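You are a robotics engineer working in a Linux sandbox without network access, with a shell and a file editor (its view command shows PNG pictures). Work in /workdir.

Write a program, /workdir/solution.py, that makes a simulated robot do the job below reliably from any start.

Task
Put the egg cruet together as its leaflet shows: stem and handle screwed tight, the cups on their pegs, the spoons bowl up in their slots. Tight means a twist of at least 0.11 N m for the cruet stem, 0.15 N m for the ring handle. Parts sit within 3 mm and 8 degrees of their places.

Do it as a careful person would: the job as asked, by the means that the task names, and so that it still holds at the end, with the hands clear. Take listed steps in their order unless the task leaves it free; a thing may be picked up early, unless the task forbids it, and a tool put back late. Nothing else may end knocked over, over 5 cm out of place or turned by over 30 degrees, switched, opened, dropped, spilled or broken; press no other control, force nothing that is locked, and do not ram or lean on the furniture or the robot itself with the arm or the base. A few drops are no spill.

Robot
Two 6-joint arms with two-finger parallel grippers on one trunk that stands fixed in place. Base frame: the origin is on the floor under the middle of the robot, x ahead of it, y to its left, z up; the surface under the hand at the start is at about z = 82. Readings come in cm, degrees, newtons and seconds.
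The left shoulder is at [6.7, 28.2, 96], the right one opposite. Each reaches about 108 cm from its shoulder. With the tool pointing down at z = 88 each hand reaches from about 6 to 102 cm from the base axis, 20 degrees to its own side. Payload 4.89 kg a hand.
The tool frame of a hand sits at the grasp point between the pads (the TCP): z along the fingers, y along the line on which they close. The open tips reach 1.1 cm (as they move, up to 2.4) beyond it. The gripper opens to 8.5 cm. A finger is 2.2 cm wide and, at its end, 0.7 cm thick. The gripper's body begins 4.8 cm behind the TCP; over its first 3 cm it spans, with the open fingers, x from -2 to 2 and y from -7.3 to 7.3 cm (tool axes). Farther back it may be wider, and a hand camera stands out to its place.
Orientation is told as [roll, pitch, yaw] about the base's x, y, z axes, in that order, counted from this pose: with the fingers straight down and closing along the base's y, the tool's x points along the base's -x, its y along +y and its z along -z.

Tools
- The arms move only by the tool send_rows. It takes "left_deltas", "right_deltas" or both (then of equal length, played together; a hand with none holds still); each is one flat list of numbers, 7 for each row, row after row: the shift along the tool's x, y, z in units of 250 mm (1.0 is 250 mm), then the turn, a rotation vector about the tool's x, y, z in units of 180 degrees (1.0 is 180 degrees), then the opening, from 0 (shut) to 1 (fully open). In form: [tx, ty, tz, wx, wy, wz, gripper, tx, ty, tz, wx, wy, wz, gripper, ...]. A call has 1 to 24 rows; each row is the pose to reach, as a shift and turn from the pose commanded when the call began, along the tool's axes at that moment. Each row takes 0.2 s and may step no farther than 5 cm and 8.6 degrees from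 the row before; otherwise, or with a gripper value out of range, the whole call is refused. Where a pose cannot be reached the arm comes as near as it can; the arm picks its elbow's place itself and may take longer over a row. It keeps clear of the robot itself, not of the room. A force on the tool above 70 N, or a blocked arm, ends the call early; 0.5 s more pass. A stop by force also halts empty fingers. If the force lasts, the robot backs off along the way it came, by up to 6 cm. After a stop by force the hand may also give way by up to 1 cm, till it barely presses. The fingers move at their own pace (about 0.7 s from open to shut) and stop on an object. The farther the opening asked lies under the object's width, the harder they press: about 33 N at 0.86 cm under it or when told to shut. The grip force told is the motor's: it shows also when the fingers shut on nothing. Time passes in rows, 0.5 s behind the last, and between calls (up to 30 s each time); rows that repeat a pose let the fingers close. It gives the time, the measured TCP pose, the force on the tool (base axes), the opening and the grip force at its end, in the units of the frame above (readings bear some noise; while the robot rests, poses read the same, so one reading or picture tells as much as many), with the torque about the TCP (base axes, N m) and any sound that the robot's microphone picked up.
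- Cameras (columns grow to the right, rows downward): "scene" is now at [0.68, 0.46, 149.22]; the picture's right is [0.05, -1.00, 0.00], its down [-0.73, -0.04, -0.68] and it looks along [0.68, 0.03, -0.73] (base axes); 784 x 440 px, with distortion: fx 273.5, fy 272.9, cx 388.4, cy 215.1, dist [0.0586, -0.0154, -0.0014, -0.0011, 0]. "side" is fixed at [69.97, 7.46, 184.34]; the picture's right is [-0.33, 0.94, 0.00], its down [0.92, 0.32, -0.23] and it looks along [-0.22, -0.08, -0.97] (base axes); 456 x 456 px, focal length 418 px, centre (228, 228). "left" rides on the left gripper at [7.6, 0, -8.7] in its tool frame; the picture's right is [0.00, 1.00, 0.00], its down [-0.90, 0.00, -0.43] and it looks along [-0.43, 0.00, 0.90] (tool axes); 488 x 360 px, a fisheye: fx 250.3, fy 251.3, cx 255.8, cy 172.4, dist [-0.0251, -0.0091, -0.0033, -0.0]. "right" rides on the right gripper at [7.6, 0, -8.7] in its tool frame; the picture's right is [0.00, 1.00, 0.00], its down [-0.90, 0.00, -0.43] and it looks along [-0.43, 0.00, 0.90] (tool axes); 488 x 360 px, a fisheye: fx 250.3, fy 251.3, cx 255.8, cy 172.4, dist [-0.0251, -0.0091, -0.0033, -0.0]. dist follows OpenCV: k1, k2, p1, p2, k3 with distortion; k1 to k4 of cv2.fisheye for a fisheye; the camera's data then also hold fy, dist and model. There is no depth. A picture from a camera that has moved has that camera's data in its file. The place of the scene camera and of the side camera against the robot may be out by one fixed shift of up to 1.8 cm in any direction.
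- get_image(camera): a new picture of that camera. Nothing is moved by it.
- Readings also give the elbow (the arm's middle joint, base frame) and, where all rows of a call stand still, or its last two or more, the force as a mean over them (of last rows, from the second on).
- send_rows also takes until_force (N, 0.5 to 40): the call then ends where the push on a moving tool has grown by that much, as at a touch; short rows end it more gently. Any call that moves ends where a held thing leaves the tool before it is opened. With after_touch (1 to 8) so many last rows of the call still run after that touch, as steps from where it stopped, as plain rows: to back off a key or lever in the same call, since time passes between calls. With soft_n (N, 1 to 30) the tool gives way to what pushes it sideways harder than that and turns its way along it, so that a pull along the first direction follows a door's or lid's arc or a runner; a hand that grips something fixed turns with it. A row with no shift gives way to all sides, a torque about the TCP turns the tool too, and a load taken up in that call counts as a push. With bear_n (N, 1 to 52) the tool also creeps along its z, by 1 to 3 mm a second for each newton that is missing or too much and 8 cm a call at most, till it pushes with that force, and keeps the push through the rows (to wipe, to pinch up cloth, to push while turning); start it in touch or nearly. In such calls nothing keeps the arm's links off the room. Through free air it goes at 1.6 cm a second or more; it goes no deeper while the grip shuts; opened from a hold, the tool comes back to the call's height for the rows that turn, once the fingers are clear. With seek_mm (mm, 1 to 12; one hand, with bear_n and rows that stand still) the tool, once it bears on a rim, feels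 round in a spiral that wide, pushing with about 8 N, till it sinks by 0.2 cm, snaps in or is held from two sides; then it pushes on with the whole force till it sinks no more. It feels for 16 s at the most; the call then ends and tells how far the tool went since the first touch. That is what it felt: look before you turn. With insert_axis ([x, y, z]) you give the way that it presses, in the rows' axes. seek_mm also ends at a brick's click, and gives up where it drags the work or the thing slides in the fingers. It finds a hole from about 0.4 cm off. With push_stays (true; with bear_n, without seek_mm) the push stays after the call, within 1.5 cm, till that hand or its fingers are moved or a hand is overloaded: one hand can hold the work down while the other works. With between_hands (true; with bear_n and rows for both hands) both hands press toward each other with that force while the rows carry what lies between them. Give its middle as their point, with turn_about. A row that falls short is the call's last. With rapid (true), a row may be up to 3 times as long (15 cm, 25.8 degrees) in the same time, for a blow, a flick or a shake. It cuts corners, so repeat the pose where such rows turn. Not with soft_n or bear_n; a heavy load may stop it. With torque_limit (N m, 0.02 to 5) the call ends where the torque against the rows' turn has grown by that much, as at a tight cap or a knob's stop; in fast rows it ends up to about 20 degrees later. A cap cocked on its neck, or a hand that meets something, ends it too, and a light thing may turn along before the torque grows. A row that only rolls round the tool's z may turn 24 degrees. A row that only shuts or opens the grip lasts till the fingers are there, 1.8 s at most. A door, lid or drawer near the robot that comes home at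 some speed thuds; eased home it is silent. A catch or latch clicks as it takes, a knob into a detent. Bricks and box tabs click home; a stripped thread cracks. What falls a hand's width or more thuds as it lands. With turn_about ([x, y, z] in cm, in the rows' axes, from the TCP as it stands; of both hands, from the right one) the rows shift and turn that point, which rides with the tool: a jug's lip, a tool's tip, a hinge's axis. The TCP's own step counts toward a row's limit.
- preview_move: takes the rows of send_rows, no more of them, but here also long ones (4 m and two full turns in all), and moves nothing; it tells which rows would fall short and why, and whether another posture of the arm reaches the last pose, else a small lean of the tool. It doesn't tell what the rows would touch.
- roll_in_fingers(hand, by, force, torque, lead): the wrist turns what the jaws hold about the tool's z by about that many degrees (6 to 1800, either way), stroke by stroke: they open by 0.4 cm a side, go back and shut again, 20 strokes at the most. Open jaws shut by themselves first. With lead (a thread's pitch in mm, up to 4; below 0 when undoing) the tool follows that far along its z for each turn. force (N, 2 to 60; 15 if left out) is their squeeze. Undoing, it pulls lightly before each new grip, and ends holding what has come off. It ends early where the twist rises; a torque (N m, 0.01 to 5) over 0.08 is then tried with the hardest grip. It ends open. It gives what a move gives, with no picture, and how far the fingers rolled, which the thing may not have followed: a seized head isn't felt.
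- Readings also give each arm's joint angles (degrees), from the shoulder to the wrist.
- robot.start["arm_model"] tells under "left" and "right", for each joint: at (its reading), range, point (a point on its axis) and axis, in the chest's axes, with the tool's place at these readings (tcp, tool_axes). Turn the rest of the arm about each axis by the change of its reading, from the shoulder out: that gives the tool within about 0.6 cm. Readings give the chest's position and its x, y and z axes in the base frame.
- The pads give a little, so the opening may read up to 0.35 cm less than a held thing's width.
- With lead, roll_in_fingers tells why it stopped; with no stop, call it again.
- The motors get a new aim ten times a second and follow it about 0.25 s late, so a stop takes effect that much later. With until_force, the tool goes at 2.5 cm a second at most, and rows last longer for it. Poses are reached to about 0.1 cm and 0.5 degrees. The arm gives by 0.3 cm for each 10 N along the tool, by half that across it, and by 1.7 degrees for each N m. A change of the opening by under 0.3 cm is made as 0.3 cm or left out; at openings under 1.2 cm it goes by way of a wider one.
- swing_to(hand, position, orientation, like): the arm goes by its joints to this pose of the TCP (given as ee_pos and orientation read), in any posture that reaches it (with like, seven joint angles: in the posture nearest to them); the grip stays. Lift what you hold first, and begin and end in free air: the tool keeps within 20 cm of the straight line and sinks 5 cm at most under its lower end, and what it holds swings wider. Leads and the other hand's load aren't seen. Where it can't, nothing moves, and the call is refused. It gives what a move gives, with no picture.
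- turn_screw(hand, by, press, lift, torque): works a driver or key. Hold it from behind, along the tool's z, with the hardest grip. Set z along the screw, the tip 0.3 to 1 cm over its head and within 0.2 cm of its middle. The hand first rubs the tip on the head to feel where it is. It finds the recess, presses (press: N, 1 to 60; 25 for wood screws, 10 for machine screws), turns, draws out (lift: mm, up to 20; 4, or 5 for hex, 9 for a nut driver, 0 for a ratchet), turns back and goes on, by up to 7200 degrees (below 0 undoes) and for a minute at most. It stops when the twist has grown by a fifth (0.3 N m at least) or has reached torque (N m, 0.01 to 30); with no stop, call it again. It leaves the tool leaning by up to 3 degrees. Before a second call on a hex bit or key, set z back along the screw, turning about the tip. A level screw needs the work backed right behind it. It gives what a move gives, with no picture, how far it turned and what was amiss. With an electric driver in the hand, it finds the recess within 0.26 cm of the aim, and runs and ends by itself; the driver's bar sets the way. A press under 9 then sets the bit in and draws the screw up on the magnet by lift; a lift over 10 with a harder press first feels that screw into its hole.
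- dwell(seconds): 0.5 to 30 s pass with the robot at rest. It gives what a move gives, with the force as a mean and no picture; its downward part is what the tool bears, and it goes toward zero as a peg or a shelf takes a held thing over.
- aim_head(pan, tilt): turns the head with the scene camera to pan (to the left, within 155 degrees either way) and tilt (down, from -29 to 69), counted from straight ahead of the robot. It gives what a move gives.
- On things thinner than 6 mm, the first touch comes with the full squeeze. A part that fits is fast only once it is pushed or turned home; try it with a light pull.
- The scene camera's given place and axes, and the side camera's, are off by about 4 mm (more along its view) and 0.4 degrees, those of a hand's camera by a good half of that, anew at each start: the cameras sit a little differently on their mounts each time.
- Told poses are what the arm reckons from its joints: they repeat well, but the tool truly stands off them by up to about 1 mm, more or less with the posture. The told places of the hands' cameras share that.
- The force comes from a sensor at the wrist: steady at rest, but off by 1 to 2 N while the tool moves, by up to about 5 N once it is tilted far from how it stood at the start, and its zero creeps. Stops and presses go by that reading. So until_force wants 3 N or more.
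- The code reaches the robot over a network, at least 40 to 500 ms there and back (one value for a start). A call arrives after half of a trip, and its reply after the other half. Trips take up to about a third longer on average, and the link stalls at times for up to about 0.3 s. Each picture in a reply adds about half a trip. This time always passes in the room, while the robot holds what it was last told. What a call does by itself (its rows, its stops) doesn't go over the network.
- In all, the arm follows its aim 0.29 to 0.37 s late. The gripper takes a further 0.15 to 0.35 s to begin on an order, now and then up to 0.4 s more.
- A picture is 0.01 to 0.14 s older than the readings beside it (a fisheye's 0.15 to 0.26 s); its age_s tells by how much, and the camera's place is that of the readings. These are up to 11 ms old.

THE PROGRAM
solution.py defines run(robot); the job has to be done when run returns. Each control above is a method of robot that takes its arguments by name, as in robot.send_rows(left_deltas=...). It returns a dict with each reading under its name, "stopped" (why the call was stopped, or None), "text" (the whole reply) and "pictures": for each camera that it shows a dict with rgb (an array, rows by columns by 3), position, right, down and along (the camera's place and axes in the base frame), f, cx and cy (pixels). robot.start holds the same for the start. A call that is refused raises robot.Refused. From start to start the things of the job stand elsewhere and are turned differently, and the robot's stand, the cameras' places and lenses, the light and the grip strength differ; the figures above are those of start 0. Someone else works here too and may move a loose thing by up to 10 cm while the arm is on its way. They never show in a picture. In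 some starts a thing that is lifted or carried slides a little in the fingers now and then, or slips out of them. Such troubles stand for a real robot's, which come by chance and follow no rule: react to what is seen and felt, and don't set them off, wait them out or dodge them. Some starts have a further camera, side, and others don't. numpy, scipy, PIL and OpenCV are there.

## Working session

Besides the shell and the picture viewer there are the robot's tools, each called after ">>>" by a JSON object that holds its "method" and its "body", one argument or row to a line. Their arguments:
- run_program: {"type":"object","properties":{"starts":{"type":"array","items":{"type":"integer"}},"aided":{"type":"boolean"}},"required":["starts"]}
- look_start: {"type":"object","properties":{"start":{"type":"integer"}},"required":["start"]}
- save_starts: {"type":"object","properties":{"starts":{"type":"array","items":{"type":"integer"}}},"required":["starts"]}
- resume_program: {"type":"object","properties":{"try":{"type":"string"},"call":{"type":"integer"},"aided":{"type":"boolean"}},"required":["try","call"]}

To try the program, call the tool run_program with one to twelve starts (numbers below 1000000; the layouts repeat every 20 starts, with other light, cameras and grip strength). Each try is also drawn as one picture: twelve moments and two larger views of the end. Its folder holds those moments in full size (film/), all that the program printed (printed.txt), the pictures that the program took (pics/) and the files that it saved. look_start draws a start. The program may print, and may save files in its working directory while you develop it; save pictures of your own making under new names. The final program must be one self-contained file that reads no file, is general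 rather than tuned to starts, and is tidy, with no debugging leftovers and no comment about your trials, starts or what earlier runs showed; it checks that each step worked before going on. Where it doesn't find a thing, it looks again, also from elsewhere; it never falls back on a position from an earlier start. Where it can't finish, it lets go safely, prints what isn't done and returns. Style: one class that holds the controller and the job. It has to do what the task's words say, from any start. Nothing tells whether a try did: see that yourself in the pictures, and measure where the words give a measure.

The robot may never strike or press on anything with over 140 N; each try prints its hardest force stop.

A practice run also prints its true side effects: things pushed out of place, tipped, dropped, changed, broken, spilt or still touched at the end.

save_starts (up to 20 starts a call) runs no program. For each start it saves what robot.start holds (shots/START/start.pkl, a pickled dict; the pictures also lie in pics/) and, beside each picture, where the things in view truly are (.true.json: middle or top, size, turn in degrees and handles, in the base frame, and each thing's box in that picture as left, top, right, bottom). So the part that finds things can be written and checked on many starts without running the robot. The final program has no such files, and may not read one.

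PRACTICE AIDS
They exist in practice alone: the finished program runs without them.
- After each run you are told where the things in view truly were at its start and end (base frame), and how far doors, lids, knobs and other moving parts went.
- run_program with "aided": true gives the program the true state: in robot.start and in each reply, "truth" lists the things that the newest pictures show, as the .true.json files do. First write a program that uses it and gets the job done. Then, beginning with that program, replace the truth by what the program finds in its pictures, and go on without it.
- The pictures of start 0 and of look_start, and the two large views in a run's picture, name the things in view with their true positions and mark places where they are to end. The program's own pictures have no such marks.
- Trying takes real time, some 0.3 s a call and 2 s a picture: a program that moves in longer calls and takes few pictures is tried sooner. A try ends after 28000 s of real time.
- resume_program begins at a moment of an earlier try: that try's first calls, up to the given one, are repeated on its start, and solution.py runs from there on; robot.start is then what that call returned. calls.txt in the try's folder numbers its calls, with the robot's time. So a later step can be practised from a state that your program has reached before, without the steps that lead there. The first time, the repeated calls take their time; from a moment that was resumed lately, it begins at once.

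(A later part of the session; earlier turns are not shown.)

```bash
cd /workdir/dev; cat p3_shape.py p4_parts.py
```

```text
# ---------------------------------------------------------------- shapes and their outlines

def circle(radius, count):
    a = np.linspace(0, 2 * np.pi, count, endpoint=False)
    return radius * np.c_[np.cos(a), np.sin(a), 0 * a], np.c_[-np.sin(a), np.cos(a), 0 * a]


def joined(corners):
    corners = np.array(corners, float)
    return list(zip(corners[:-1], corners[1:]))


def strokes(lines, step):
    """Points and tangents along straight lines, each given by its two ends."""
    points, tangents = [], []
    for a, b in np.array(lines, float):
        count = max(1, int(round(np.linalg.norm(b - a) / step)))
        points += [a + (b - a) * (i + 0.5) / count for i in range(count)]
        tangents += [unit(b - a)] * count
    return np.array(points), np.array(tangents)


def lathe(profile, rims=(), at=(0, 0, 0), axes=np.eye(3), step=0.15, grain=0.025):
    """A turned body. Its profile (radius, height) runs from below, round the outside, to the top.

    Rims are the numbers of the profile's corners that show as edges from any side. The axes may also stretch it.
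    """
    profile = np.array(profile, float)
    low = profile[:, 1].min()
    solid = np.zeros((int(np.ptp(profile[:, 1]) / grain) + 2, int(profile[:, 0].max() / grain) + 2), np.uint8)
    cv2.fillPoly(solid, [np.round((profile - [0, low]) / grain).astype(np.int32)], 1)
    solid = cv2.erode(np.pad(solid, 1), np.ones((3, 3)))[1:-1, 1:-1]
    slopes = unit(np.diff(profile, axis=0))
    hoops = []
    for i, (radius, height) in enumerate(profile[1:-1], 1):
        before, after = slopes[i - 1], slopes[i]
        if i in rims or before[0] * after[1] > before[1] * after[0]:
            out, tangents = circle(1.0, int(np.clip(2 * np.pi * radius / step, 12, 120)))
            faces = [(out * dz - Z * dr) * (i not in rims) for dr, dz in (before, after)]
            hoops.append(np.stack([out * radius + Z * height, tangents, *faces]))
    points, tangents = strokes(joined(np.insert(profile, 1, 0, axis=1)), step)
    rising = np.abs(tangents[:, 2]) > 0.1
    skin = np.vstack([circle(radius, int(16 * radius) + 1)[0] + Z * height
                      for radius, height in [*profile, *strokes(joined(profile), 0.5)[0]]])
    return Record(at=np.array(at, float), axes=axes, inward=np.linalg.inv(axes.T), solid=solid, low=low, grain=grain,
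                  hoops=np.hstack(hoops), flank=(points[rising], tangents[rising]), skin=at + skin @ axes.T)


def shape(bodies, lines=(), metal=SILVER, patch=None, grazing=21):
    """A part's look, from turned bodies and sharp straight edges.

    Its skin is a cloud of points on it; its patch are the points that have the colour of its metal. Edges do not count
    where they run within the grazing angle of the line of sight.
    """
    lines = strokes(lines, 0.12) if len(lines) else None
    skin = np.vstack([body.skin for body in bodies])
    skin = skin[np.unique(np.round(skin / 0.3), axis=0, return_index=True)[1]]
    return Record(bodies=bodies, lines=lines, skin=skin, metal=metal, patch=skin if patch is None else patch, grazing=grazing)


def outline(look, eye):
    """Points and tangents of the edges that an eye at this place in the part's frame sees."""
    found = [look.lines] if look.lines else []
    for body in look.bodies:
        sight = (eye - body.at) @ body.inward
        points, tangents, before, after = body.hoops
        edge = ((sight - points) * before).sum(1) * ((sight - points) * after).sum(1) <= 0
        edges = [(points[edge], tangents[edge])]
        points, slopes = body.flank
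        cos = (points[:, 0] + slopes[:, 0] / slopes[:, 2] * (sight[2] - points[:, 2])) / (np.hypot(*sight[:2]) + 1e-9)
        points, slopes, cos = (a[np.abs(cos) < 0.8] for a in (points, slopes, cos))
        for side in (1, -1):
            a = np.radians(bearing(sight)) + side * np.arccos(cos)
            out = np.c_[np.cos(a), np.sin(a), 0 * a]
            edges.append((out * points[:, :1] + Z * points[:, 2:], out * slopes[:, :1] + Z * slopes[:, 2:]))
        found += [(body.at + points @ body.axes.T, unit(tangents @ body.axes.T)) for points, tangents in edges]
    points, tangents = (np.vstack(a) for a in zip(*found))
    rays = unit(eye - points)
    probes = points[:, None] + rays[:, None] * np.geomspace(0.08, 9.0, 40)[:, None]
    seen = np.abs((rays * tangents).sum(1)) < np.cos(np.radians(look.grazing))
    for body in look.bodies:
        q = (probes - body.at) @ body.inward
        cell = np.stack([np.maximum(np.hypot(q[..., 0], q[..., 1]), 2 * body.grain), q[..., 2] - body.low], -1)
        seen &= ~sample(body.solid, cell / body.grain).any(1)
    return points[seen], tangents[seen]


def shift(direction, reach):
    """A freedom for fit: a shift of up to this far."""
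    return np.r_[unit(direction) * reach, 0, 0, 0]


def swing(axis, degrees, about=(0, 0, 0)):
    """A freedom for fit: a turn of up to this much, about a point given from the pose's own."""
    w = unit(axis) * np.radians(degrees)
    return np.r_[-np.cross(w, about), w]


def match(views, part, pose):
    """How well each view shows the part's outline at this pose, and the share of the outline that it could show.

    The outline is judged by its weaker directions, so that a straight edge of something else counts for little.
    """
    scores, shares = [], []
    for view in views:
        points, tangents = outline(part, (view.position - pose[0]) @ pose[1])
        pixels, normals = project_edges(view, place(pose, points), tangents @ pose[1].T)
        seen = sample(view.valid, pixels[None])[0]
        strength = np.clip(response(sample(view.field, pixels[None])[0], normals), -0.2, 1.2)
        direction = (np.arctan2(normals[:, 1], normals[:, 0]) % np.pi * 4 / np.pi).astype(int) % 4
        means = np.bincount(direction, strength, 4) / (np.bincount(direction, seen, 4) + 2)
        scores.append(np.sort(means)[:3].mean())
        shares.append(seen.mean())
    return np.array(scores), np.array(shares)


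def sheen(views, part, pose):
    """How much of the part's place has the colour of its metal."""
    pixels = [project(view, place(pose, part.patch))[None] for view in views]
    return (sum(sample(view.tints, at)[..., part.metal].sum() for view, at in zip(views, pixels))
            / (sum(sample(view.valid, at).sum() for view, at in zip(views, pixels)) + 0.2 * len(part.patch)))


def verdict(views, part, pose):
    scores, shares = match(views, part, pose)
    return float(scores @ shares / max(shares.sum(), 0.4 * len(views)))


def fit(views, part, pose, freedoms, scales=(1.0, 0.3, 0.1)):
    """The pose within these freedoms at which the part's outline best meets the views' edges, and its score."""
    point, axes = pose
    freedoms = np.array(freedoms)
    dice = np.random.default_rng(0)
    for scale in scales:
        pixels, normals, slopes = [], [], []
        for view in views:
            points, tangents = outline(part, (view.position - point) @ axes)
            arms = points @ axes.T
            pixel, normal = project_edges(view, point + arms, tangents @ axes.T)
            steps = freedoms[:, None, :3] + np.cross(freedoms[:, None, 3:], arms)
            pixels.append(pixel)
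            normals.append(normal)
            slopes.append(((project(view, point + arms + 0.01 * steps) - pixel) * normal).sum(-1) * 100 * scale)
        slopes = np.hstack(slopes)
        span = np.clip(np.abs(slopes).sum(0).max(), 2.0, 45.0)
        offsets = np.linspace(-span, span, 2 * int(min(4 * span, 50)) + 1)
        table = np.vstack([response(sample(view.field, pixel[:, None] + normal[:, None] * offsets[:, None]), normal[:, None])
                           for view, pixel, normal in zip(views, pixels, normals)])
        table = np.maximum(table, -0.2).astype(np.float32)
        rows = np.arange(len(table), dtype=np.float32)
        best, spread = np.zeros(len(freedoms)), np.full(len(freedoms), 0.6)
        for count in (150 * len(freedoms), 120, 80, 60, 60):
            trials = np.clip(best + spread * dice.standard_normal((count, len(freedoms))), -1, 1)
            trials[0] = best
            columns = (trials @ slopes + span) / (offsets[1] - offsets[0])
            worth = sample(table, np.stack([columns, np.broadcast_to(rows, columns.shape)], -1)).sum(1)
            elite = trials[np.argsort(-worth)[:8]]
            best, spread = elite[0], np.maximum(np.sqrt(((elite - elite[0]) ** 2).mean(0)), 0.3 * spread)
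        step = best * scale @ freedoms
        point, axes = point + step[:3], Rotation.from_rotvec(step[3:]).as_matrix() @ axes
    return (point, axes), verdict(views, part, (point, axes))


def plan_maps(views, middle, half, grain=0.15):
    """Returns a function that gives, for a height, the views' edges laid on that level plane and averaged."""
    xs, ys = (middle[i] + np.arange(-half[i], half[i], grain) for i in (0, 1))
    cache = {}

    def level(z):
        if z not in cache:
            grid = np.stack(np.broadcast_arrays(xs[None], ys[:, None], z), -1)
            total, weights = 0.0, 0.3
            for view in views:
                pixels = project(view, grid)
                weight = cv2.erode(sample(view.valid, pixels), np.ones((3, 3))) * unit(view.position - grid)[..., 2] ** 2
                layers = np.dstack([edge_field(sample(view.rgb, pixels), 0.8, 2.0), sample(view.tints, pixels)])
                total = total + layers * weight[..., None]
                weights = weights + weight
            cache[z] = cv2.split(cv2.GaussianBlur((total / weights[..., None]).astype(np.float32), (0, 0), 0.7))
        return cache[z]

    return Record(level=level, xs=xs, ys=ys, grain=grain, barred=np.zeros((len(ys), len(xs)), bool))


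def search(maps, part, rests, count, gap, colour=0.0):
    """The likeliest poses of a part, among these ways to rest (height, rotation), at least a gap apart.

    Its metal's colour counts this much beside its edges.
    """
    def gathered(layer, points, weights):
        cells = np.round(points[:, :2] / maps.grain).astype(int)
        size = np.abs(cells).max()
        kernel = np.zeros((2 * size + 1,) * 2, np.float32)
        np.add.at(kernel, (cells[:, 1] + size, cells[:, 0] + size), weights)
        return cv2.filter2D(layer, -1, kernel, borderType=cv2.BORDER_CONSTANT)

    best = np.full((len(maps.ys), len(maps.xs)), -9.0, np.float32)
    which, centres = np.zeros(best.shape, int), []
    for index, (z, axes) in enumerate(rests):
        centres.append(flat(axes @ part.skin.mean(0)))
        points, tangents = (a @ axes.T for a in outline(part, (40 * Z + 0.01 * X) @ axes))
        points = points - centres[-1]
        points, tangents = points[np.abs(tangents[:, 2]) < 0.5], unit(tangents[np.abs(tangents[:, 2]) < 0.5, :2])
        levels = np.round((points[:, 2] + z) / 0.6) * 0.6
        lengthwise = np.abs(tangents @ unit(axes[:2, 0])) > 0.7
        totals = np.zeros((2, *best.shape), np.float32)
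        for total, group in zip(totals, (lengthwise, ~lengthwise)):
            for height in np.unique(levels[group]):
                here = group & (levels == height)
                tx, ty = tangents[here].T
                for channel, weights in enumerate((ty * ty - tx * tx, -2 * tx * ty)):
                    total += gathered(maps.level(round(height, 1))[channel], points[here], weights / (group.sum() + 3))
        total = 0.8 * totals.min(0) + 0.2 * totals.max(0)
        patch = part.patch @ axes.T - centres[-1]
        levels = np.round((patch[:, 2] + z) / 0.6) * 0.6
        for height in np.unique(levels) if colour else ():
            total += gathered(maps.level(round(height, 1))[2 + part.metal], patch[levels == height], colour / len(patch))
        which[total > best] = index
        best = np.maximum(best, total)
    best[maps.barred] = -9.0
    poses = []
    for _ in range(count):
        j, i = np.unravel_index(best.argmax(), best.shape)
        z, axes = rests[which[j, i]]
        poses.append(([maps.xs[i], maps.ys[j], z] - centres[which[j, i]], axes))
        cv2.circle(best, (int(i), int(j)), int(gap / maps.grain), -9.0, -1)
    return poses



# ---------------------------------------------------------------- the parts

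BOARD_HEIGHT, BASE_HEIGHT, RACK_HEIGHT, PEG_CIRCLE, SLOT_CIRCLE = 0.95, 1.4, 1.6, 6.8, 3.8

BASE_DISC = shape([lathe([(0, -0.05), (9.0, 0), (0, 0)], [1])])
BASE_PINS = shape([lathe([(0, 0), (2.0, 0), (1.0, 1.2), (0.3, 1.2), (0.3, 2.3), (0, 2.3)], [1, 2, 4])]
                  + [lathe([(0, 0), (0.4, 0), (0.4, 1.0), (0, 1.0)], [1, 2], PEG_CIRCLE * heading(yaw))
                     for yaw in range(0, 360, 60)])
BASE = shape(BASE_DISC.bodies + BASE_PINS.bodies)


def pinch(height, bite, width, opening, spins=range(0, 360, 15), ahead=0.0):
    """A way to grip a part: at this height on its axis, the finger tips this far beyond, the hand at these spins.

    On a part that stands, the pads' middle is set ahead of the axis, toward the part's front.
    """
    return Record(height=height, bite=bite, width=width, opening=opening, spins=spins, ahead=ahead)


def kind(name, look, pinches, seat, entry, count=1, period=0, tilts=(0, 90), guard=0.12, pegged=False, twist=0.0):
    """A kind of part; its frame has the origin at its foot and z along its axis.

    Its seat lies this high over the base's top, and it slides onto it by entry. It looks the same after a turn by period
    (0: round), comes to rest at these tilts, and the finger tips stay guard above its foot. Pegged parts wait sunk into
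    a holder; a twist (N m) is what it is screwed to.
    """
    return Record(name=name, look=look, pinches=pinches, seat=seat, entry=entry, count=count, period=period, tilts=tilts,
                  guard=guard, pegged=pegged, twist=twist, middle=Z * look.skin[:, 2].max() / 2)


STEM = kind("stem", shape([lathe(
    [(0, 0), (1.0, 0), (1.0, 0.7), (0.7, 1.3), (0.7, 3.0), (1.05, 3.5), (1.05, 6.2), (0.75, 6.7), (1.05, 7.25), (1.05, 7.5),
     (0.275, 7.5), (0.275, 11.5), (0, 11.5)], [9, 11])]),
    [pinch(5.4, 0.7, 2.08, 3.7)], seat=1.5, entry=0.8, pegged=True, twist=0.27)
CUP = kind("cup", shape([lathe(
    [(0, 0), (1.55, 0), (1.55, 0.1), (0.7, 0.5), (0.7, 1.4), (1.1, 1.55), (1.6, 2.1), (1.95, 2.9), (2.06, 3.7), (2.06, 5.2),
     (1.94, 5.2), (1.94, 5.1), (0, 5.1)], [9, 10], step=0.2)]),
    [pinch(4.0, 1.8, 4.1, 5.6)], seat=0.0, entry=1.0, count=6, tilts=(0, 83, 50, 180), guard=1.15)
PLATE = kind("plate", shape(
    [lathe([(0, 0), (4.78, 0), (4.78, 0.35), (1.2, 0.35), (1.2, 1.6), (0.33, 1.6), (0.33, 0)], [2, 3, 4, 5], step=0.25)],
    [line for yaw in range(0, 360, 60) for line in joined(
        [turn(Z, yaw) @ [SLOT_CIRCLE + 0.2 * a, 0.45 * b, 0.35] for a, b in ((1, 1), (-1, 1), (-1, -1), (1, -1), (1, 1))])]),
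    [pinch(1.2, 0.7, 2.37, 3.9)], seat=8.7, entry=4.0, period=60, tilts=(0, 15), guard=0.5)
COLLAR = kind("collar", shape([lathe(
    [(0.4, 0), (0.83, 0), (1.03, 0.18), (1.03, 1.22), (0.83, 1.4), (0.4, 1.4), (0.4, 0)], [5], step=0.1)], metal=GILT),
    [pinch(0.8, 0.6, 2.04, 3.5)], seat=10.3, entry=2.4, guard=0.2)
HANDLE = kind("handle", shape([
    lathe([(0, 0), (0.9, 0), (0.9, 1.25), (0.6, 1.9), (0, 1.9)], [1], step=0.08),
    lathe([(1.61 + 0.35 * np.cos(a), 0.35 * np.sin(a)) for a in np.radians(range(0, 391, 30))], at=(0, 0, 3.78), axes=turn(X, 90), step=0.2)]),
    [pinch(4.8, 1.7, 0.74, 2.6, (0, 180)), pinch(3.8, 1.1, 3.88, 5.5, (90, 270))],
    seat=12.1, entry=0.6, period=180, tilts=(0, 97, 84), guard=-0.08, pegged=True, twist=0.21)
SPOON = kind("spoon", shape([
    lathe([(np.sin(a), -1.54 * np.cos(a)) for a in np.linspace(0, np.pi, 25)], at=(0, 0.22, 8.51), axes=np.diag([1, 0.2, 1]), step=0.1),
    lathe([(0, 0), (0.13, 0.04), (0.24, 0.16), (0.31, 0.34), (0.34, 0.55), (0.34, 6.64), (0.69, 6.64), (0.69, 7.04), (0, 7.04)],
          axes=np.diag([1, 0.34, 1]), step=0.12)],
    metal=GILT, patch=np.array([(x, 0.2, z) for x in (-0.45, 0, 0.45) for z in (7.9, 8.5, 9.1)]), grazing=11),
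    [pinch(8.45, 1.15, 1.97, 2.8, (90, 270), 0.7)], seat=2.5, entry=6.55, count=6, period=180, guard=-0.08, pegged=True)
STEPS = (STEM, CUP, PLATE, COLLAR, HANDLE, SPOON)


def middle(kind, pose):
    return place(pose, kind.middle)


def bottom(kind, pose):
    return place(pose, kind.look.skin)[:, 2].min()


def standing(pose):
    return pose[1][2, 2] > 0.97


def tipped(yaw, tilt):
    return turn(Z, yaw) @ turn(X, tilt)


def resting(kind, spot, axes):
    """The pose of a part that rests with its middle over a spot of a level surface."""
    return spot - flat(axes @ kind.middle) - Z * (kind.look.skin @ axes[2]).min(), axes


def locate_base(views, look, near):
    """The base's pose near this one, turned from it by half a peg's pitch at most; None if the views do not show it."""
    if len(views) < 2:
        return None
    disc = search(plan_maps(views, near[0], (15, 15)), BASE_DISC, [(near[0][2], np.eye(3))], 1, 6)[0]
    point = fit(views, BASE_DISC, disc, [shift(X, 0.5), shift(Y, 0.5), shift(Z, 0.5)])[0][0]
    found = [fit(views, look, (point, near[1] @ turn(Z, yaw)), [swing(Z, 5)], (1,)) for yaw in range(-25, 30, 10)]
    found += [fit(views, look, near, [shift(X, 0.5), shift(Y, 0.5), swing(Z, 5)], (1.0, 0.3))]
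    pose, score = fit(views, look, max(found, key=lambda candidate: candidate[1])[0],
                      [shift(X, 0.2), shift(Y, 0.2), shift(Z, 0.3), swing(Z, 2)])
    return (at_height(pose[0], TABLE + BASE_HEIGHT), pose[1]) if score > 0.3 else None


def plate_skew(views, base):
    """How far the seated plate's slots are turned from midway between the base's pegs."""
    found = [fit(views, PLATE.look, compose(base, (PLATE.seat * Z, turn(Z, yaw))),
                 [shift(X, 0.2), shift(Y, 0.2), shift(Z, 0.2), swing(Z, 6)]) for yaw in range(0, 60, 10)]
    axes = max(found, key=lambda candidate: candidate[1])[0][1]
    return wrap(bearing(axes[:, 0] @ base[1]) - 30, 60)


def refine(views, kind, pose, reach, scales=(1.0, 0.3, 0.1)):
    """Fits a part to views, within about this far of a pose. Returns the pose and its score."""
    freedoms = [shift(X, reach), shift(Y, reach), shift(Z, min(reach, 0.15))]
    about, angle = pose[1] @ kind.middle, min(20.0, np.degrees(reach / kind.middle[2]))
    if abs(pose[1][2, 2]) > 0.99:
        return fit(views, kind.look, pose, freedoms + [swing(Z, 15 * reach)] * bool(kind.period), scales)
    freedoms += [swing(Z, angle, about)]
    pose = fit(views, kind.look, pose, freedoms, scales[:2])[0]
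    freedoms += [swing(np.cross(Z, pose[1][:, 2]), angle, about)] + [swing(pose[1][:, 2], 40 * reach)] * bool(kind.period)
    return fit(views, kind.look, pose, freedoms, scales[1:])


def settle(views, kind, pose):
    """The best fit of a lying part near a pose, from starts that are turned, shifted and rolled."""
    point, (yaw, tilt) = middle(kind, pose), (bearing(pose[1][:, 2]) + 90, angle_between(pose[1][:, 2], Z))
    starts = [(yaw + off, tilt, 0, ahead) for off in (-25, 0, 25, 180) for ahead in (-1.2, 0, 1.2)]
    starts += [(yaw, 90, roll, 0) for roll in (-40, -28, -16, 16, 28, 40) if kind.period]
    poses = [pose]
    for yaw, tilt, roll, ahead in starts:
        axes = tipped(yaw, tilt) @ turn(Z, roll)
        poses.append(refine(views, kind, (point + ahead * flat(axes[:, 2]) - axes @ kind.middle, axes), 0.7, (1.0, 0.3))[0])
    return refine(views, kind, max(poses, key=lambda pose: likeness(views, kind, pose)), 0.4)[0]


def without(views, clouds):
    """The views with these things, given as points on them, left out."""
    left = []
    for view in views:
        valid = np.ones_like(view.valid)
        for cloud in clouds:
            ahead = cloud[(cloud - view.position) @ view.axes[:, 2] > 1.0]
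            if len(ahead):
                cv2.fillConvexPoly(valid, cv2.convexHull(np.round(project(view, ahead)).astype(np.int32)), 0)
        left.append(masked(view, cv2.erode(valid, np.ones((3, 3)))))
    return left


def colour_weight(kind, tilt):
    """How much a part's colour counts beside its edges: gilt is rare here, and lying parts show weak edges."""
    return 0.5 if kind.look.metal == GILT or tilt > 20 else 0.0


def likeness(views, kind, pose):
    colour = colour_weight(kind, angle_between(pose[1][:, 2], Z)) * (1.0 if standing(pose) else 0.5)
    return verdict(views, kind.look, pose) + colour * min(sheen(views, kind.look, pose), 0.4)


def shown(views, part):
    """Whether one of the views shows a part at its pose, a gilt one also by its colour."""
    pose = refine(views, part.kind, part.pose, 0.2, (1.0, 0.3))[0] if views else None
    return any(likeness([view], part.kind, pose) > (0.48 if part.kind.look.metal == GILT else 0.3) for view in views)


def candidates(views, maps, kind, tilt, heights, count):
    """Likely poses of a part that rests at this tilt and one of these heights."""
    if tilt % 180:
        yaws = np.linspace(0, 360, int(max(24, 9 * kind.middle[2])), endpoint=False)
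    else:
        yaws = np.linspace(0, kind.period, 12 if kind.period else 1, endpoint=False)
    found = []
    for height in heights:
        rests = [resting(kind, Z * (TABLE + height), tipped(yaw, tilt)) for yaw in yaws]
        for pose in search(maps, kind.look, [(point[2], axes) for point, axes in rests], count,
                           1.0 if tilt or kind is HANDLE else 2.0, colour_weight(kind, tilt)):
            found.append(refine(views, kind, pose, 0.5, (1.0, 0.3))[0])
    found.sort(key=lambda pose: -likeness(views, kind, pose))
    settled = []
    for pose in found if tilt % 180 else ():
        if len(settled) < 3 and all(apart(middle(kind, pose), middle(kind, other)) > 1.0 for other in settled):
            settled.append(settle(views, kind, pose))
    return settled + found


def ranked(finds):
    return sorted(finds, key=lambda find: -find[0])


def rack_round(first, last):
    """Points on the rack whose outermost spoons hang here (rail, two posts, two pegs in front) and on the board under it."""
    length = apart(first, last)
    xs = np.linspace(-3.1, length + 3.1, 66)
    points = [(x, y, z) for x in xs for y in np.linspace(-1.5, 1.5, 8)
              for z in (np.arange(-0.4, 6.7, 0.5) if x in xs[[0, 3, -4, -1]] else (6.2, 6.6))]
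    pegs = [circle(0.25, 5)[0] + (length / 2 + x, 9.5, z) for x in (0.5, 11.0) for z in (-0.4, 0.15)]
    board = [(x, y, BOARD_HEIGHT - RACK_HEIGHT) for x in np.linspace(-3.5, length + 3.5, 80) for y in np.linspace(-2, 14, 48)]
    pose = first, turn(Z, bearing(last - first))
    return place(pose, np.vstack([points, *pegs])), place(pose, np.array(board))


# ---------------------------------------------------------------- holding parts

def hold_of(kind, pose, grasp):
    """The tool's pose in the frame of a part that rests at this pose.

    Where the finger tips would strike what it rests on, the part is taken nearer to the pads' lowest corner.
    """
    up, pinch = pose[1][2], grasp.pinch
    spin = grasp.spin if standing(pose) else grasp.spin + wrap(bearing(up) - grasp.spin, 180)
    axes = pointing(spin, grasp.lean)
    sideways, _, deep = np.abs(up @ axes) + 1e-6
    spare = pinch.height * up[2] - (kind.look.skin @ up).min() - kind.guard
    share = max(0.15, sideways / (sideways + 1.5 * deep))
    margin = min(1.1, max(share * spare, spare - pinch.bite * deep) / sideways)
    bite = min(pinch.bite, (spare - margin * sideways) / deep)
    contact = np.array([np.sign(up @ axes[:, 0]) * (margin - 1.1), 0, tip_reach(pinch.width) - bite])
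    return Z * pinch.height + Y * pinch.ahead * standing(pose) - axes @ contact, axes


def grasps(kind, pose, steepest):
    """The ways to take a part with the fingers closing level and the tool leaning by at most this much.

    A spoon has to be held so that the camera sees its tip past its bowl.
    """
    found = []
    for pinch in kind.pinches:
        for spin in pinch.spins:
            if standing(pose) or abs(wrap(bearing(pose[1][2]) - spin, 180)) < (40 if kind.period else 7.6):
                for lean in range(-180, 180, 5 if kind is SPOON else 10):
                    grasp = Record(pinch=pinch, spin=spin, lean=lean)
                    grasp.hold = hold_of(kind, pose, grasp)
                    grasp.slant = angle_between(pose[1] @ grasp.hold[1][:, 2], -Z)
                    grasp.cost = 0.1 * max(0.0, 25 - angle_between(place(grasp.hold, CAMERA), Z)) * (kind is SPOON)
                    found += [grasp] * bool(grasp.slant <= steepest and grasp.cost < 1.1)
    return sorted(found, key=lambda grasp: grasp.slant)


def stand_off(kind, hold):
    """How far the tool has to go back from this hold till the finger tips are well clear of the part."""
    return 3.9 - place(inverse(hold), kind.look.skin)[:, 2].min()


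def lowest_tip(pose, width):
    return place(pose, np.array([(x, 0, tip_reach(width)) for x in (-1.1, 1.1)]))[:, 2].min()
```

```bash
cd /workdir/dev; cat p5_arm.py
```

```text
class Setback(Exception):
    """A step did not go as planned; the job can go on after a new look."""


class Cruet:
    def __init__(self, robot):
        self.robot = robot
        self.state = dict(robot.start)
        self.opening = dict.fromkeys(HANDS, FULL_WIDTH)
        self.aim = {hand: self.pose(hand) for hand in HANDS}
        self.told, self.mount, self.base = {}, {}, {}
        self.busy = None
        self.bench = None
        self.fixtures, self.board = {}, np.zeros((0, 3))
        self.parts = []
        self.held = None
        self.lost, self.sought = [], 0
        self.skew = 0.0
        self.tried = []

    # ------------------------------------------------------------ moving

    def call(self, control, **arguments):
        try:
            reply = getattr(self.robot, control)(**arguments)
        except self.robot.Refused as refusal:
            raise Setback(f"{control} was refused: {refusal}") from refusal
        self.state.update(reply)
        return reply

    def reading(self, hand, name):
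        return np.array(self.state[f"{hand}_{name}"], float)

    def width(self, hand):
        return float(self.reading(hand, "gripper_width"))

    def pose(self, hand):
        turned = Rotation.from_euler("xyz", self.reading(hand, "orientation"), degrees=True)
        return self.reading(hand, "ee_pos"), turned.as_matrix() @ DOWN

    def eased(self, hand, pose):
        """The pose, leaned toward the shoulder about the finger tips or their load's foot where the arm is nearly stretched."""
        point = place(pose, inverse(self.held.hold)[0] if self.held else 2 * Z)
        lean = turn(np.cross(Z, SHOULDER[hand] - point), np.clip(2.0 * (1.0 - posture(hand, pose).spare), 0, 8))
        return point + lean @ (pose[0] - point), lean @ pose[1]

    def play(self, hand, poses, **options):
        """Sends poses as rows and keeps track of the pose commanded. Tells whether one of the given stops ended them."""
        point, axes = self.aim[hand]
        rows = [[*((p - point) @ axes / 25), *(Rotation.from_matrix(axes.T @ a).as_rotvec() / np.pi),
                 self.opening[hand] / FULL_WIDTH] for p, a in poses]
        stopped = self.call("send_rows", **{hand + "_deltas": np.ravel(rows).tolist()}, **options)["stopped"]
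        aim, reached = poses[-1], self.pose(hand)
        if "bear_n" in options or "on the row's line" in (stopped or ""):
            way = axes[:, 2] if "bear_n" in options else unit(aim[0] - [(point,), *poses][-2][0])
            aim = aim[0] + way * ((reached[0] - aim[0]) @ way), aim[1]
        astray = np.linalg.norm(reached[0] - aim[0]) > 0.8 or not np.allclose(reached[1], aim[1], atol=0.06)
        self.aim[hand] = reached if astray or (stopped and "on the row's line" not in stopped) else aim
        if stopped and (not options or "left the tool" in stopped):
            raise Setback(stopped)
        return bool(stopped)

    def move(self, hand, *goals, step=4.5, swivel=7.5, **options):
        """Goes straight from goal to goal. Tells whether one of the given stops ended the move."""
        poses = [self.aim[hand]]
        for goal in (self.eased(hand, goal) for goal in goals):
            poses += between(hand, poses[-1], goal, step, swivel) + [goal] * (not options)
        return any(self.play(hand, poses[first:first + 24], **options) for first in range(1, len(poses), 24))

    def steer(self, hand, goal, tip, within):
        """Brings a point that rides with the tool right over its place. Returns where the TCP was sent for that.

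        The joints stick, so each correction is a hop.
        """
        point, axes = goal
        hop = 0.8 * Z + 0.4 * heading(posture(hand, goal).pan + 90)
        self.move(hand, goal, step=1.0)
        for _ in range(3):
            error = flat(place(goal, tip) - place(self.pose(hand), tip))
            if np.linalg.norm(error) < within:
                break
            point = point + 0.8 * error
            self.play(hand, [self.eased(hand, (point + off, axes)) for off in (hop, hop, 0.4 * Z, 0, 0)])
        return point

    def grip(self, hand, width):
        self.opening[hand] = width
        self.play(hand, [self.aim[hand]])
        return self.width(hand)

    def room(self, without=None, board=False):
        """All that stands in the way, as points; on request also the board, if the part left out rests below its top."""
        clouds = [place(part.pose, part.kind.look.skin) for part in self.parts if part is not without]
        if board and bottom(without.kind, without.pose) < TABLE + BOARD_HEIGHT / 2:
            clouds.append(self.board)
        return cKDTree(np.vstack([self.fence(), *self.fixtures.values(), *clouds]))

    def fence(self):
        """The bounds of the work place: the bench is taken behind the parts and beyond the board."""
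        if self.bench is None:
            return np.zeros((1, 3))
        known = np.vstack([np.zeros((1, 3))] + [place(compose(inverse(self.bench), part.pose), part.kind.look.skin)
                                                for part in self.parts])
        wall = []
        for y in np.arange(-60.0, 60.0):
            x = max(9.5, known[np.abs(known[:, 1] - y) < 7, 0].max(initial=0) + 0.6)
            wall += [(x + (0.5 * z if z > 9 else 0), y, z) for z in range(30)]
        return place(self.bench, np.array(wall + [(x, y, 5) for x in range(-16, 10) for y in range(45, 60)]))

    def clearance(self, room, hand, pose, width, load=None):
        """How near the hand, its wrist and its load (points in the tool's frame) come to anything.

        The end of the arm's reach, and what the load would meet after a slide in the fingers, count as fairly near.
        """
        arm = posture(hand, pose)
        if not (-3.3 < arm.spare < 64 and -58 < arm.pan * SIDE[hand] < 80 and arm.joints[1, 0] > 14
                and 31 < arm.bend < 149 and abs(arm.roll) < 174.5):
            return -1.0
        near = room.data[room.query_ball_point(backed(pose, 8)[0], 14)]
        gaps = [gripper_gap(place(inverse(pose), near), width), room.query(arm.joints)[0].min() - 7.0,
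                arm.joints[:, 2].min() - 8.0 - TABLE, place(pose, CAMERA)[2] - 4.0 - TABLE, 2.0 + 0.5 * arm.spare]
        if load is not None:
            held, slid = (min(room.query(points, distance_upper_bound=3.0)[0].min(), points[:, 2].min() - TABLE - 0.9)
                          for points in (place(pose, load), place(raised(pose, -HOVER), load)))
            gaps += [held, 1.1 + 0.6 * max(slid, 0.0)]
        return min(gaps)

    def ways(self, hand, start, goal):
        """Ways between two poses, as their corners: straight, over things, round the cruet or round the front of it all."""
        yield [start, goal]
        for out, into in ((0, 0), (7, 0), (0, 7), (7, 7)):
            ends = backed(start, out), backed(goal, into)
            low, high = sorted(point[2] for point, _ in ends)
            for height in (*np.arange(low + 4, high - 2, 6), *(high + np.array([0, 2.5, 5, 8, 12, 17, 23]))):
                tops = [(at_height(point, max(point[2], height)), axes) for point, axes in ends]
                yield [start, ends[0], *tops, ends[1], goal]
                if self.bench is not None:
                    cruet, across = at_height(self.base["right"][0], height), unit(np.cross(Z, goal[0] - start[0]))
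                    passing = min(between(hand, *tops, 1.5, 8.0), key=lambda pose: apart(pose[0], cruet))[1]
                    for side in (-7, 7):
                        yield [start, ends[0], tops[0], (cruet + side * across, passing), tops[1], ends[1], goal]
                    ahead = self.bench[1][:, 0]
                    front = [(point - ahead * max((point - self.bench[0]) @ ahead + 19, 0), axes) for point, axes in tops]
                    yield [start, ends[0], tops[0], *front, tops[1], ends[1], goal]

    def route(self, hand, goal, room, width, load=None):
        """The corners of a short and clear way to a goal, or None."""
        start = self.aim[hand]
        least = min(1.0, *(self.clearance(room, hand, pose, width, load) - 0.1 for pose in (start, goal)))
        best, best_cost, gaps = None, np.inf, {}
        for way in self.ways(hand, start, goal):
            legs = [(a, b) for a, b in zip(way, way[1:])
                    if np.linalg.norm(a[0] - b[0]) > 0.2 or not np.allclose(a[1], b[1], atol=0.01)] or [(start, goal)]
            cost = sum(np.linalg.norm(a[0] - b[0]) + 3 for a, b in legs)
            for pose in (pose for a, b in legs for pose in between(hand, a, b, 1.5, 8.0)):
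                if cost >= best_cost:
                    break
                key = np.round(np.r_[pose[0], 30 * pose[1].ravel()], 1).tobytes()
                if key not in gaps:
                    gaps[key] = self.clearance(room, hand, pose, width, load)
                gap = gaps[key]
                cost += 12 * max(0.0, 2.0 - gap) + 150 * max(0.0, least - gap) if gap >= min(least, 0.25) else np.inf
            if cost < best_cost:
                best, best_cost = [b for a, b in legs], cost
        return best

    def travel(self, hand, goal, opening=None, held=None, hold=None):
        """Goes to a goal by a clear way, with the fingers going to this opening or with a part in this hold."""
        if self.busy != hand:
            other = HANDS[1 - HANDS.index(hand)]
            self.busy = other
            self.park(other)
            self.busy = hand
        width = max(self.width(hand), opening or 0.0)
        load = place(inverse(hold), held.kind.look.skin[::3]) if held else None
        way = self.route(hand, goal, self.room(held), width, load)
        if way is None:
            raise Setback(f"no clear way for the {hand} hand")
        self.opening[hand] = opening or self.opening[hand]
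        for corners, within in ((way, 0.4), ([goal], 1.0)):
            self.move(hand, *corners)
            self.aim[hand] = halfway(self.aim[hand], self.pose(hand))  # a stop leaves the commanded pose a little unsure
            if np.linalg.norm(self.pose(hand)[0] - self.eased(hand, goal)[0]) < within:
                return
        raise Setback(f"the {hand} hand fell short")

    def park(self, hand):
        self.travel(hand, (SHOULDER[hand] + [36, 18 * SIDE[hand], 16], pointing(0)))

    # ------------------------------------------------------------ looking

    def look(self, hand):
        """A picture of a hand's camera, at the camera's true place, with the gripper left out."""
        view = make_view(self.call("get_image", camera=hand)["pictures"][hand])
        point, axes = self.pose(hand)
        told = self.told.setdefault(hand, compose(inverse((point, axes)), (view.position, view.axes)))
        tool = point, view.axes @ told[1].T
        if hand not in self.mount or self.mount[hand].share < 0.7:
            self.calibrate(hand, moved(view, *told))
        mount = self.mount[hand]
        view = moved(view, *compose(tool, (mount.position, mount.axes)))
        return masked(view, open_area(mount, self.width(hand)))

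    def calibrate(self, hand, view):
        if self.width(hand) > FULL_WIDTH - 0.1:
            mount, mount.share = calibrate_mount(view)
            if hand not in self.mount or mount.share > self.mount[hand].share:
                self.mount[hand] = mount

    def observe(self, hand, spot, distance, yaws, opening=FULL_WIDTH):
        """Pictures of a spot from about this far, from those of these sides that the hand can get to."""
        room, views = self.room(), []
        for yaw in yaws:
            for lean, extra in ((0, 0), (0, 4), (12, 0), (12, 4), (0, 8), (25, 4), (12, 9), (25, 10), (35, 8)):
                axes = pointing(yaw, lean)
                pose = spot - axes @ (CAMERA + (distance + extra) * GAZE), axes
                if posture(hand, pose).spare > 1.5 and self.clearance(room, hand, pose, opening) > 2.0:
                    self.travel(hand, pose, opening)
                    views.append(self.look(hand))
                    break
        return views

    def find_base(self):
        """Finds the base with the head's camera, then measures it with each hand."""
        pan, tilt = self.state["head pan, tilt"]
        for aside in (0, 20, -20, 45, -45):
            if aside:
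                self.call("aim_head", pan=pan + aside, tilt=tilt)
            scene = make_view(self.call("get_image", camera="scene")["pictures"]["scene"])
            maps = plan_maps([scene], (68, 0), (42, 65), 0.3)
            found = [fit([scene], BASE_DISC, pose, [shift(X, 0.6), shift(Y, 0.6)], (1.0, 0.3))
                     for pose in search(maps, BASE_DISC, [(TABLE + BASE_HEIGHT, np.eye(3))], 3, 6)]
            (point, _), score = max(found, key=lambda candidate: candidate[1])
            if score > 0.3 and all(self.measure_base(hand, point) for hand in ("right", "left")):
                return
        raise Setback("the base is not to be seen")

    def measure_base(self, hand, near):
        self.observe(hand, at_height(near - 22 * X, TABLE), 30, [0])
        pose = locate_base(self.observe(hand, near, 26, [-60, 0, 60]), BASE, (near, np.eye(3)))
        if pose:
            self.base[hand] = pose
            self.fixtures["base"] = place(pose, BASE.skin)
            self.bench = at_height(pose[0], TABLE), turn(Z, wrap(bearing(pose[1][:, 0]) - 30, 60))
        return bool(pose)
```

```bash
cd /workdir/dev; sed -n 1,300p p6_job.py
```

```text
    # ------------------------------------------------------------ finding the parts

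    def missing(self, kind):
        return kind.count - sum(part.kind is kind for part in self.parts)

    def seated(self, *kinds):
        return [part for part in self.parts if part.seat is not None and any(part.kind is kind for kind in kinds)]

    def forget(self, part):
        self.parts = [other for other in self.parts if other is not part]
        self.lost.insert(0, at_height(middle(part.kind, part.pose), TABLE + 2))

    def spot(self, x, y, z=3.0):
        """A point given from where the base stood at first: away from the robot, to its left, over the table."""
        return place(self.bench, np.array([x, y, z], float))

    def nearer_hand(self, point):
        return "left" if place(inverse(self.bench), point)[1] > 0 else "right"

    def scan(self, spots, distance):
        """Pictures of some spots from several sides, with the area that they cover."""
        hand = self.nearer_hand(spots[0])
        views = [view for i, spot in enumerate(spots)
                 for view in self.observe(hand, spot, distance, SIDE[hand] * (-1) ** i * np.array([-55, 0, 55]))]
        return Record(views=views, centre=np.mean(spots, 0), half=np.ptp(spots, axis=0)[:2] / 2 + 0.5 * distance)

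    def detect(self, area, kind, tilt):
        """Where a part may rest at this tilt in a scanned area, as (score, pose).

        An unusual tilt counts for less, and so does a place that has misled before or lies behind the board, by the leaflet.
        """
        if len(area.views) < 2 or not self.missing(kind):
            return []
        base, racked = self.base["right"][0], kind is SPOON and not tilt
        known = [place(part.pose, part.kind.look.skin) for part in self.parts]
        farthest, finds = 11.5 if kind is CUP else 9.0, []
        rear = place(inverse(self.bench), self.board)[:, 0].max() if len(self.board) and kind is not CUP else farthest
        for on_base in (False, True)[:1 + (apart(area.centre, base) < 12 and not racked)]:
            views = without(area.views, known + [self.fixtures["base"]] * (not on_base))
            maps = plan_maps(views, area.centre, area.half)
            grid = np.dstack(np.broadcast_arrays(maps.xs[None], maps.ys[:, None], base[2]))
            x, y, _ = np.moveaxis(place(inverse(self.bench), grid), -1, 0)
            maps.barred = (x > farthest + 0.3) | (np.abs(y) > 48) | ((np.linalg.norm(grid - base, axis=2) < 9) != on_base)
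            heights = (BASE_HEIGHT,) if on_base else (RACK_HEIGHT,) if racked else (0.0, BOARD_HEIGHT)
            for pose in candidates(views, maps, kind, tilt, heights, 40 if kind is HANDLE and not tilt else self.missing(kind) + 11):
                point = middle(kind, pose)
                depth = place(inverse(self.bench), point)[0]
                if depth < farthest:
                    doubt = (0.05 * (tilt not in kind.tilts[:2]) + 0.03 * sum(apart(point, lost) < 2 for lost in self.lost)
                             + 0.1 * (depth > rear and not on_base))
                    finds.append((likeness(views, kind, pose) + 0.08 * (not colour_weight(kind, tilt)) - doubt, pose))
        return finds

    def likeliest(self, area, kind):
        """The best find in an area, as a list of one or none."""
        finds = []
        for tilt in kind.tilts:
            finds = ranked(finds + self.detect(area, kind, tilt))[:1]
            if finds and finds[0][0] > SURE + 0.07:
                break
        return finds

    def taken(self, point):
        return any(apart(point, middle(part.kind, part.pose)) < 1.8 for part in self.parts)

    def note(self, kind, finds, enough):
        """Takes the best finds for the missing parts, as far as they score enough. Tells whether there was one."""
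        count = len(self.parts)
        for score, pose in ranked(finds):
            if score >= enough and self.missing(kind) and not self.taken(middle(kind, pose)):
                self.parts.append(Record(kind=kind, pose=pose, seat=None, tight=False))
        return len(self.parts) > count

    def examine(self, kind, doubts, enough):
        """Takes a close look at these places, one by one, while a part of this kind is missing. Returns the weak finds."""
        seen, weak = [], []
        for point in doubts:
            if self.missing(kind) and len(seen) < 4 and not self.taken(point) and all(apart(point, other) > 5 for other in seen):
                seen.append(point)
                area = self.scan([point], CLOSE)
                while self.note(kind, finds := self.likeliest(area, kind), SURE):
                    pass
                weak += finds
        self.note(kind, weak, enough)
        return weak

    def survey(self, spots, distance, kinds, enough):
        """Looks over some spots. Forgets loose parts that are gone from there and notes the missing ones that it finds.

        What lies, or is doubtful from afar, gets a close look. Returns the weak finds of the last kind.
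        """
        area, weak = self.scan(spots, distance), []
        for part in list(self.parts):
            if part.seat is None and len(area.views) > 1 and min(apart(part.pose[0], spot) for spot in spots) < 7:
                if likeness(area.views, part.kind, refine(area.views, part.kind, part.pose, 0.4, (1.0, 0.3))[0]) < 0.22:
                    self.forget(part)
        for kind in kinds:
            finds = self.detect(area, kind, 0)
            self.note(kind, finds, SURE)
            if kind is SPOON:
                self.note_rack()
            finds = [(score + 0.1, pose) for score, pose in finds if score > 0.36]
            finds += [find for tilt in kind.tilts[1:] for find in self.detect(area, kind, tilt) if find[0] > 0.28]
            weak = self.examine(kind, [middle(kind, pose) for _, pose in ranked(finds)], enough)
        return weak

    def note_rack(self):
        """Squares up the spoons that hang in their rack, and notes the rack round them."""
        spoons = [part for part in self.parts if part.kind is SPOON and part.seat is None and standing(part.pose)]
        if len(spoons) > 1:
            first, *_, last = sorted((at_height(part.pose[0], TABLE + RACK_HEIGHT) for part in spoons), key=lambda p: p[1])
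            for part in spoons:
                part.pose = at_height(part.pose[0], first[2]), turn(Z, bearing(last - first))
            if not self.seated(SPOON):
                self.fixtures["rack"], self.board = rack_round(first, last)

    def take_stock(self):
        """Looks over the board and the tray on the two sides of the base."""
        self.survey([self.spot(-1, 21), self.spot(-1, 33)], 30, (PLATE, STEM, SPOON, COLLAR, HANDLE), FAINT)
        self.note_rack()
        self.survey([self.spot(-1, -21), self.spot(-1, -33)], 30, [CUP], FAINT)

    def hunt(self, kind):
        """Looks for a part where one was last seen, then all over the work place; in the end a weak find has to do."""
        count, weak, self.sought = self.missing(kind), [], len(self.lost)
        areas = [[point] for point in self.lost[:2]]
        for x in (2, -18):
            for side in ((-1, 1) if kind is CUP else (1, -1)):
                areas += [[self.spot(x, side * y) for y in ys] for ys in ((20, 36), (4,))]
        for spots in areas:
            weak += self.survey(spots, 27, [kind], FAIR)
            if self.missing(kind) < count:
                return
        if not self.note(kind, ranked(weak)[:1], FAINT):
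            raise Setback(f"a {kind.name} is not to be found")

    def inspect(self):
        """Measures the cruet anew, as it may have slid or turned, and forgets the parts that are not on their seats."""
        base = self.base[self.busy]
        hand = min(HANDS, key=lambda hand: apart(base[0], SHOULDER[hand]) - 4 * (hand == self.busy))
        base, seated = self.base[hand], self.seated(*STEPS)
        bodies = [Record(**{**vars(part.kind.look.bodies[0]), "at": place(inverse(base), part.pose[0])})
                  for part in self.seated(STEM, CUP, PLATE)]
        views = self.observe(hand, base[0] + (5 if self.seated(PLATE) else 0) * Z, 26, [-75, 0, 75])
        pose = locate_base(views, shape(BASE.bodies + bodies), base)
        if not pose:
            raise Setback("the cruet is not to be seen")
        change = compose(pose, inverse(base))
        self.base = {hand: compose(change, self.base[hand]) for hand in HANDS}
        self.fixtures["base"] = place(pose, BASE.skin)
        top = max(part.kind.seat for part in seated) if seated else None
        for part in seated:
            part.pose = compose(change, part.pose)
            if part.kind is PLATE and not self.seated(SPOON):
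                self.skew = plate_skew(views, pose)
                part.pose = compose(pose, (PLATE.seat * Z, turn(Z, 30 + self.skew)))
            if part.kind.count > 1 or (part.kind.seat == top and not part.tight):
                if not (shown(views, part) or shown(self.scan([middle(part.kind, part.pose)], CLOSE).views, part)):
                    self.forget(part)

    # ------------------------------------------------------------ planning

    def strain(self, room, hand, pose, width, back, lift, bound=np.inf):
        """What speaks against working at a pose that is left backward or upward; infinite from the bound on."""
        arm = posture(hand, pose)
        cost = ((angle_between(pose[1][:, 2], -Z) / 20) ** 2 + (arm.roll / 130) ** 4 + max(0.0, 4 - arm.spare)
                + 0.015 * apart(pose[0], SHOULDER[hand]) + 0.2 * (hand != self.busy))
        cost += 3 * sum(hand == other and apart(pose[0], point) < 2 and np.allclose(pose[1], axes, atol=0.35)
                        for other, (point, axes) in self.tried) ** 2
        gap = 1.2 if abs(arm.roll) < 170 and posture(hand, raised(pose, max(lift, 4))).spare > -2.2 else 0.0
        for near in (pose, backed(pose, back / 2), backed(pose, back), raised(pose, lift / 2), raised(pose, lift)):
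            if cost + 3 * (1.2 - gap) >= bound or gap < 0.25:
                return np.inf
            gap = min(gap, self.clearance(room, hand, near, width))
        return cost + 3 * (1.2 - gap) if gap >= 0.25 else np.inf

    def plan(self, part, targets, steepest):
        """The easiest way to take a part and bring it to one of these targets (hand, seat, pose), or None."""
        kind, room = part.kind, self.room(part, board=True)
        best, bound, puts = None, 30.0, {}
        for grasp in grasps(kind, part.pose, steepest):
            width, back = grasp.pinch.opening, stand_off(kind, grasp.hold)
            pick = compose(part.pose, grasp.hold)
            picks = {hand: grasp.cost + self.strain(room, hand, pick, width, back, self.lift(part), bound) for hand in HANDS}
            for hand, seat, target in targets:
                if picks[hand] < bound:
                    put = compose(target, grasp.hold)
                    key = hand, width, *np.round(put[0], 1), *np.round(put[1].ravel(), 2)
                    if key not in puts:
                        lift = HOVER + (0 if seat is None else kind.entry)
                        above = lowest_tip(put, grasp.pinch.width) > TABLE + (0.05 if standing(target) else -0.3)
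                        puts[key] = self.strain(room, hand, put, width, back, lift, bound) if above else np.inf
                    if picks[hand] + puts[key] < bound:
                        bound = picks[hand] + puts[key]
                        best = Record(hand=hand, part=part, grasp=grasp, seat=seat, target=target, cost=bound)
        return best

    def lift(self, part):
        """How far a part has to be lifted to be free."""
        sunk = part.seat is not None or (part.kind.pegged and standing(part.pose))
        return HOVER + (max(part.kind.entry, 1.2) if sunk else 0)

    def seats(self, kind, only=None):
        """The free places on the cruet for this kind of part, or only this one, as targets."""
        free = set(range(kind.count)).difference(part.seat for part in self.seated(kind))
        targets = []
        for hand, base in self.base.items():
            for seat in free if only is None else [only]:
                out = heading(60 * seat + (30 + self.skew) * (kind is SPOON))
                point = kind.seat * Z + out * (PEG_CIRCLE if kind is CUP else SLOT_CIRCLE if kind is SPOON else 0)
                spins = [bearing(out) - 90] if kind is SPOON else range(30, 390, 60 if kind is PLATE else 15)
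                targets += [(hand, seat, compose(base, (point, turn(Z, spin)))) for spin in spins]
        return targets

    def free_spot(self, part):
        """A place on the bare table in front of the base."""
        room = self.room(part)
        return max((self.spot(-20, y, 0) for y in (0, -8, 8, -16, 16)),
                   key=lambda spot: min(room.query(spot)[0], 10.0) - 0.01 * abs(spot[1]))

    def stands(self, part):
        """Targets on the bare table, upright."""
        spot = self.free_spot(part)
        return [(hand, None, resting(part.kind, spot, turn(Z, yaw))) for hand in HANDS for yaw in range(0, 360, 15)]

    def beds(self, part, onward):
        """Targets on the bare table, lying so that the part is easily brought on to these others from there."""
        spot, pose = self.free_spot(part), part.pose
        found = []
        for yaw in range(0, 360, 30):
            part.pose = resting(part.kind, spot, tipped(yaw, part.kind.tilts[1]))
            plan = self.plan(part, onward, 65)
            if plan:
                found.append((plan.cost, part.pose))
        part.pose = pose
        least = min((cost for cost, _ in found), default=0)
        return [(hand, None, bed) for cost, bed in found if cost < least + 1.5 for hand in HANDS]

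    def choose(self, part):
        """A plan that brings a loose part to its seat or a stage nearer to it, or None."""
        kind, seats = part.kind, self.seats(part.kind)
        onward = seats if kind is SPOON else self.stands(part)
        if standing(part.pose):
            plan = self.plan(part, seats, 32)
        else:
            plan = self.plan(part, onward, 65)
        if (not plan or plan.cost > 17) and apart(middle(kind, part.pose), self.free_spot(part)) > 3:
            if not standing(part.pose):
                plan = self.plan(part, self.beds(part, onward), 50) or plan
            elif kind is not SPOON:
                plan = plan or self.plan(part, onward, 50)
        return plan

    def make_way(self, spoon, bound):
        """A plan that passes a seated spoon on to a farther slot, to free one for this spoon, or None.

        Both moves have to cost less than the bound.
        """
        best = None
        for other in self.seated(SPOON):
            plan = self.plan(other, self.seats(SPOON), 32)
            if plan:
                pose, other.pose = other.pose, plan.target
                follow = self.plan(spoon, self.seats(SPOON, other.seat), 32 if standing(spoon.pose) else 65)
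                other.pose = pose
                if follow and max(plan.cost, follow.cost) < bound:
                    best, bound = plan, max(plan.cost, follow.cost)
        return best

    def make_room(self, part):
        """A plan that takes the nearest seated cup off the base, where a fallen part lies hemmed in."""
        cups = sorted(self.seated(CUP), key=lambda cup: apart(cup.pose[0], middle(part.kind, part.pose)))
        return next(filter(None, (self.plan(cup, self.stands(cup), 32) for cup in cups[:2])), None)

    def fetch(self, kind):
        """Brings one more part of this kind to its seat, or a stage nearer to it. What has fallen on the base goes first."""
        loose = sorted((part for part in self.parts if part.kind is kind and part.seat is None),
                       key=lambda part: (standing(part.pose) == (kind is SPOON), abs(part.pose[0][1] - self.bench[0][1])))
        if not loose or (self.missing(kind) and len(self.lost) > self.sought):
            return self.hunt(kind)
        fallen = [part for part in loose if apart(middle(kind, part.pose), self.base["right"][0]) < 10]
        loose = fallen or loose
        plan = next(filter(None, map(self.choose, loose)), None)
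        if kind is SPOON and not plan:
            plan = self.make_way(loose[0], np.inf)
        elif kind is SPOON and plan.seat is not None and plan.cost > 13:
            plan = self.make_way(plan.part, plan.cost - 3) or plan
        elif not plan and fallen and kind is CUP:
            plan = self.make_room(fallen[0])
        return self.carry(plan) if plan else self.rake(loose[0])

    # ------------------------------------------------------------ handling the parts

    def confirm(self, views, part, reach):
        """The pose at which these views show a part; a loose one is forgotten if they do not show it."""
        kind = part.kind
        point, axes = refine(views, kind, part.pose, reach)[0] if views else part.pose
        if not views or likeness(views, kind, (point, axes)) < 0.25 or likeness(views[-1:], kind, (point, axes)) < 0.15:
            if part.seat is None:
```

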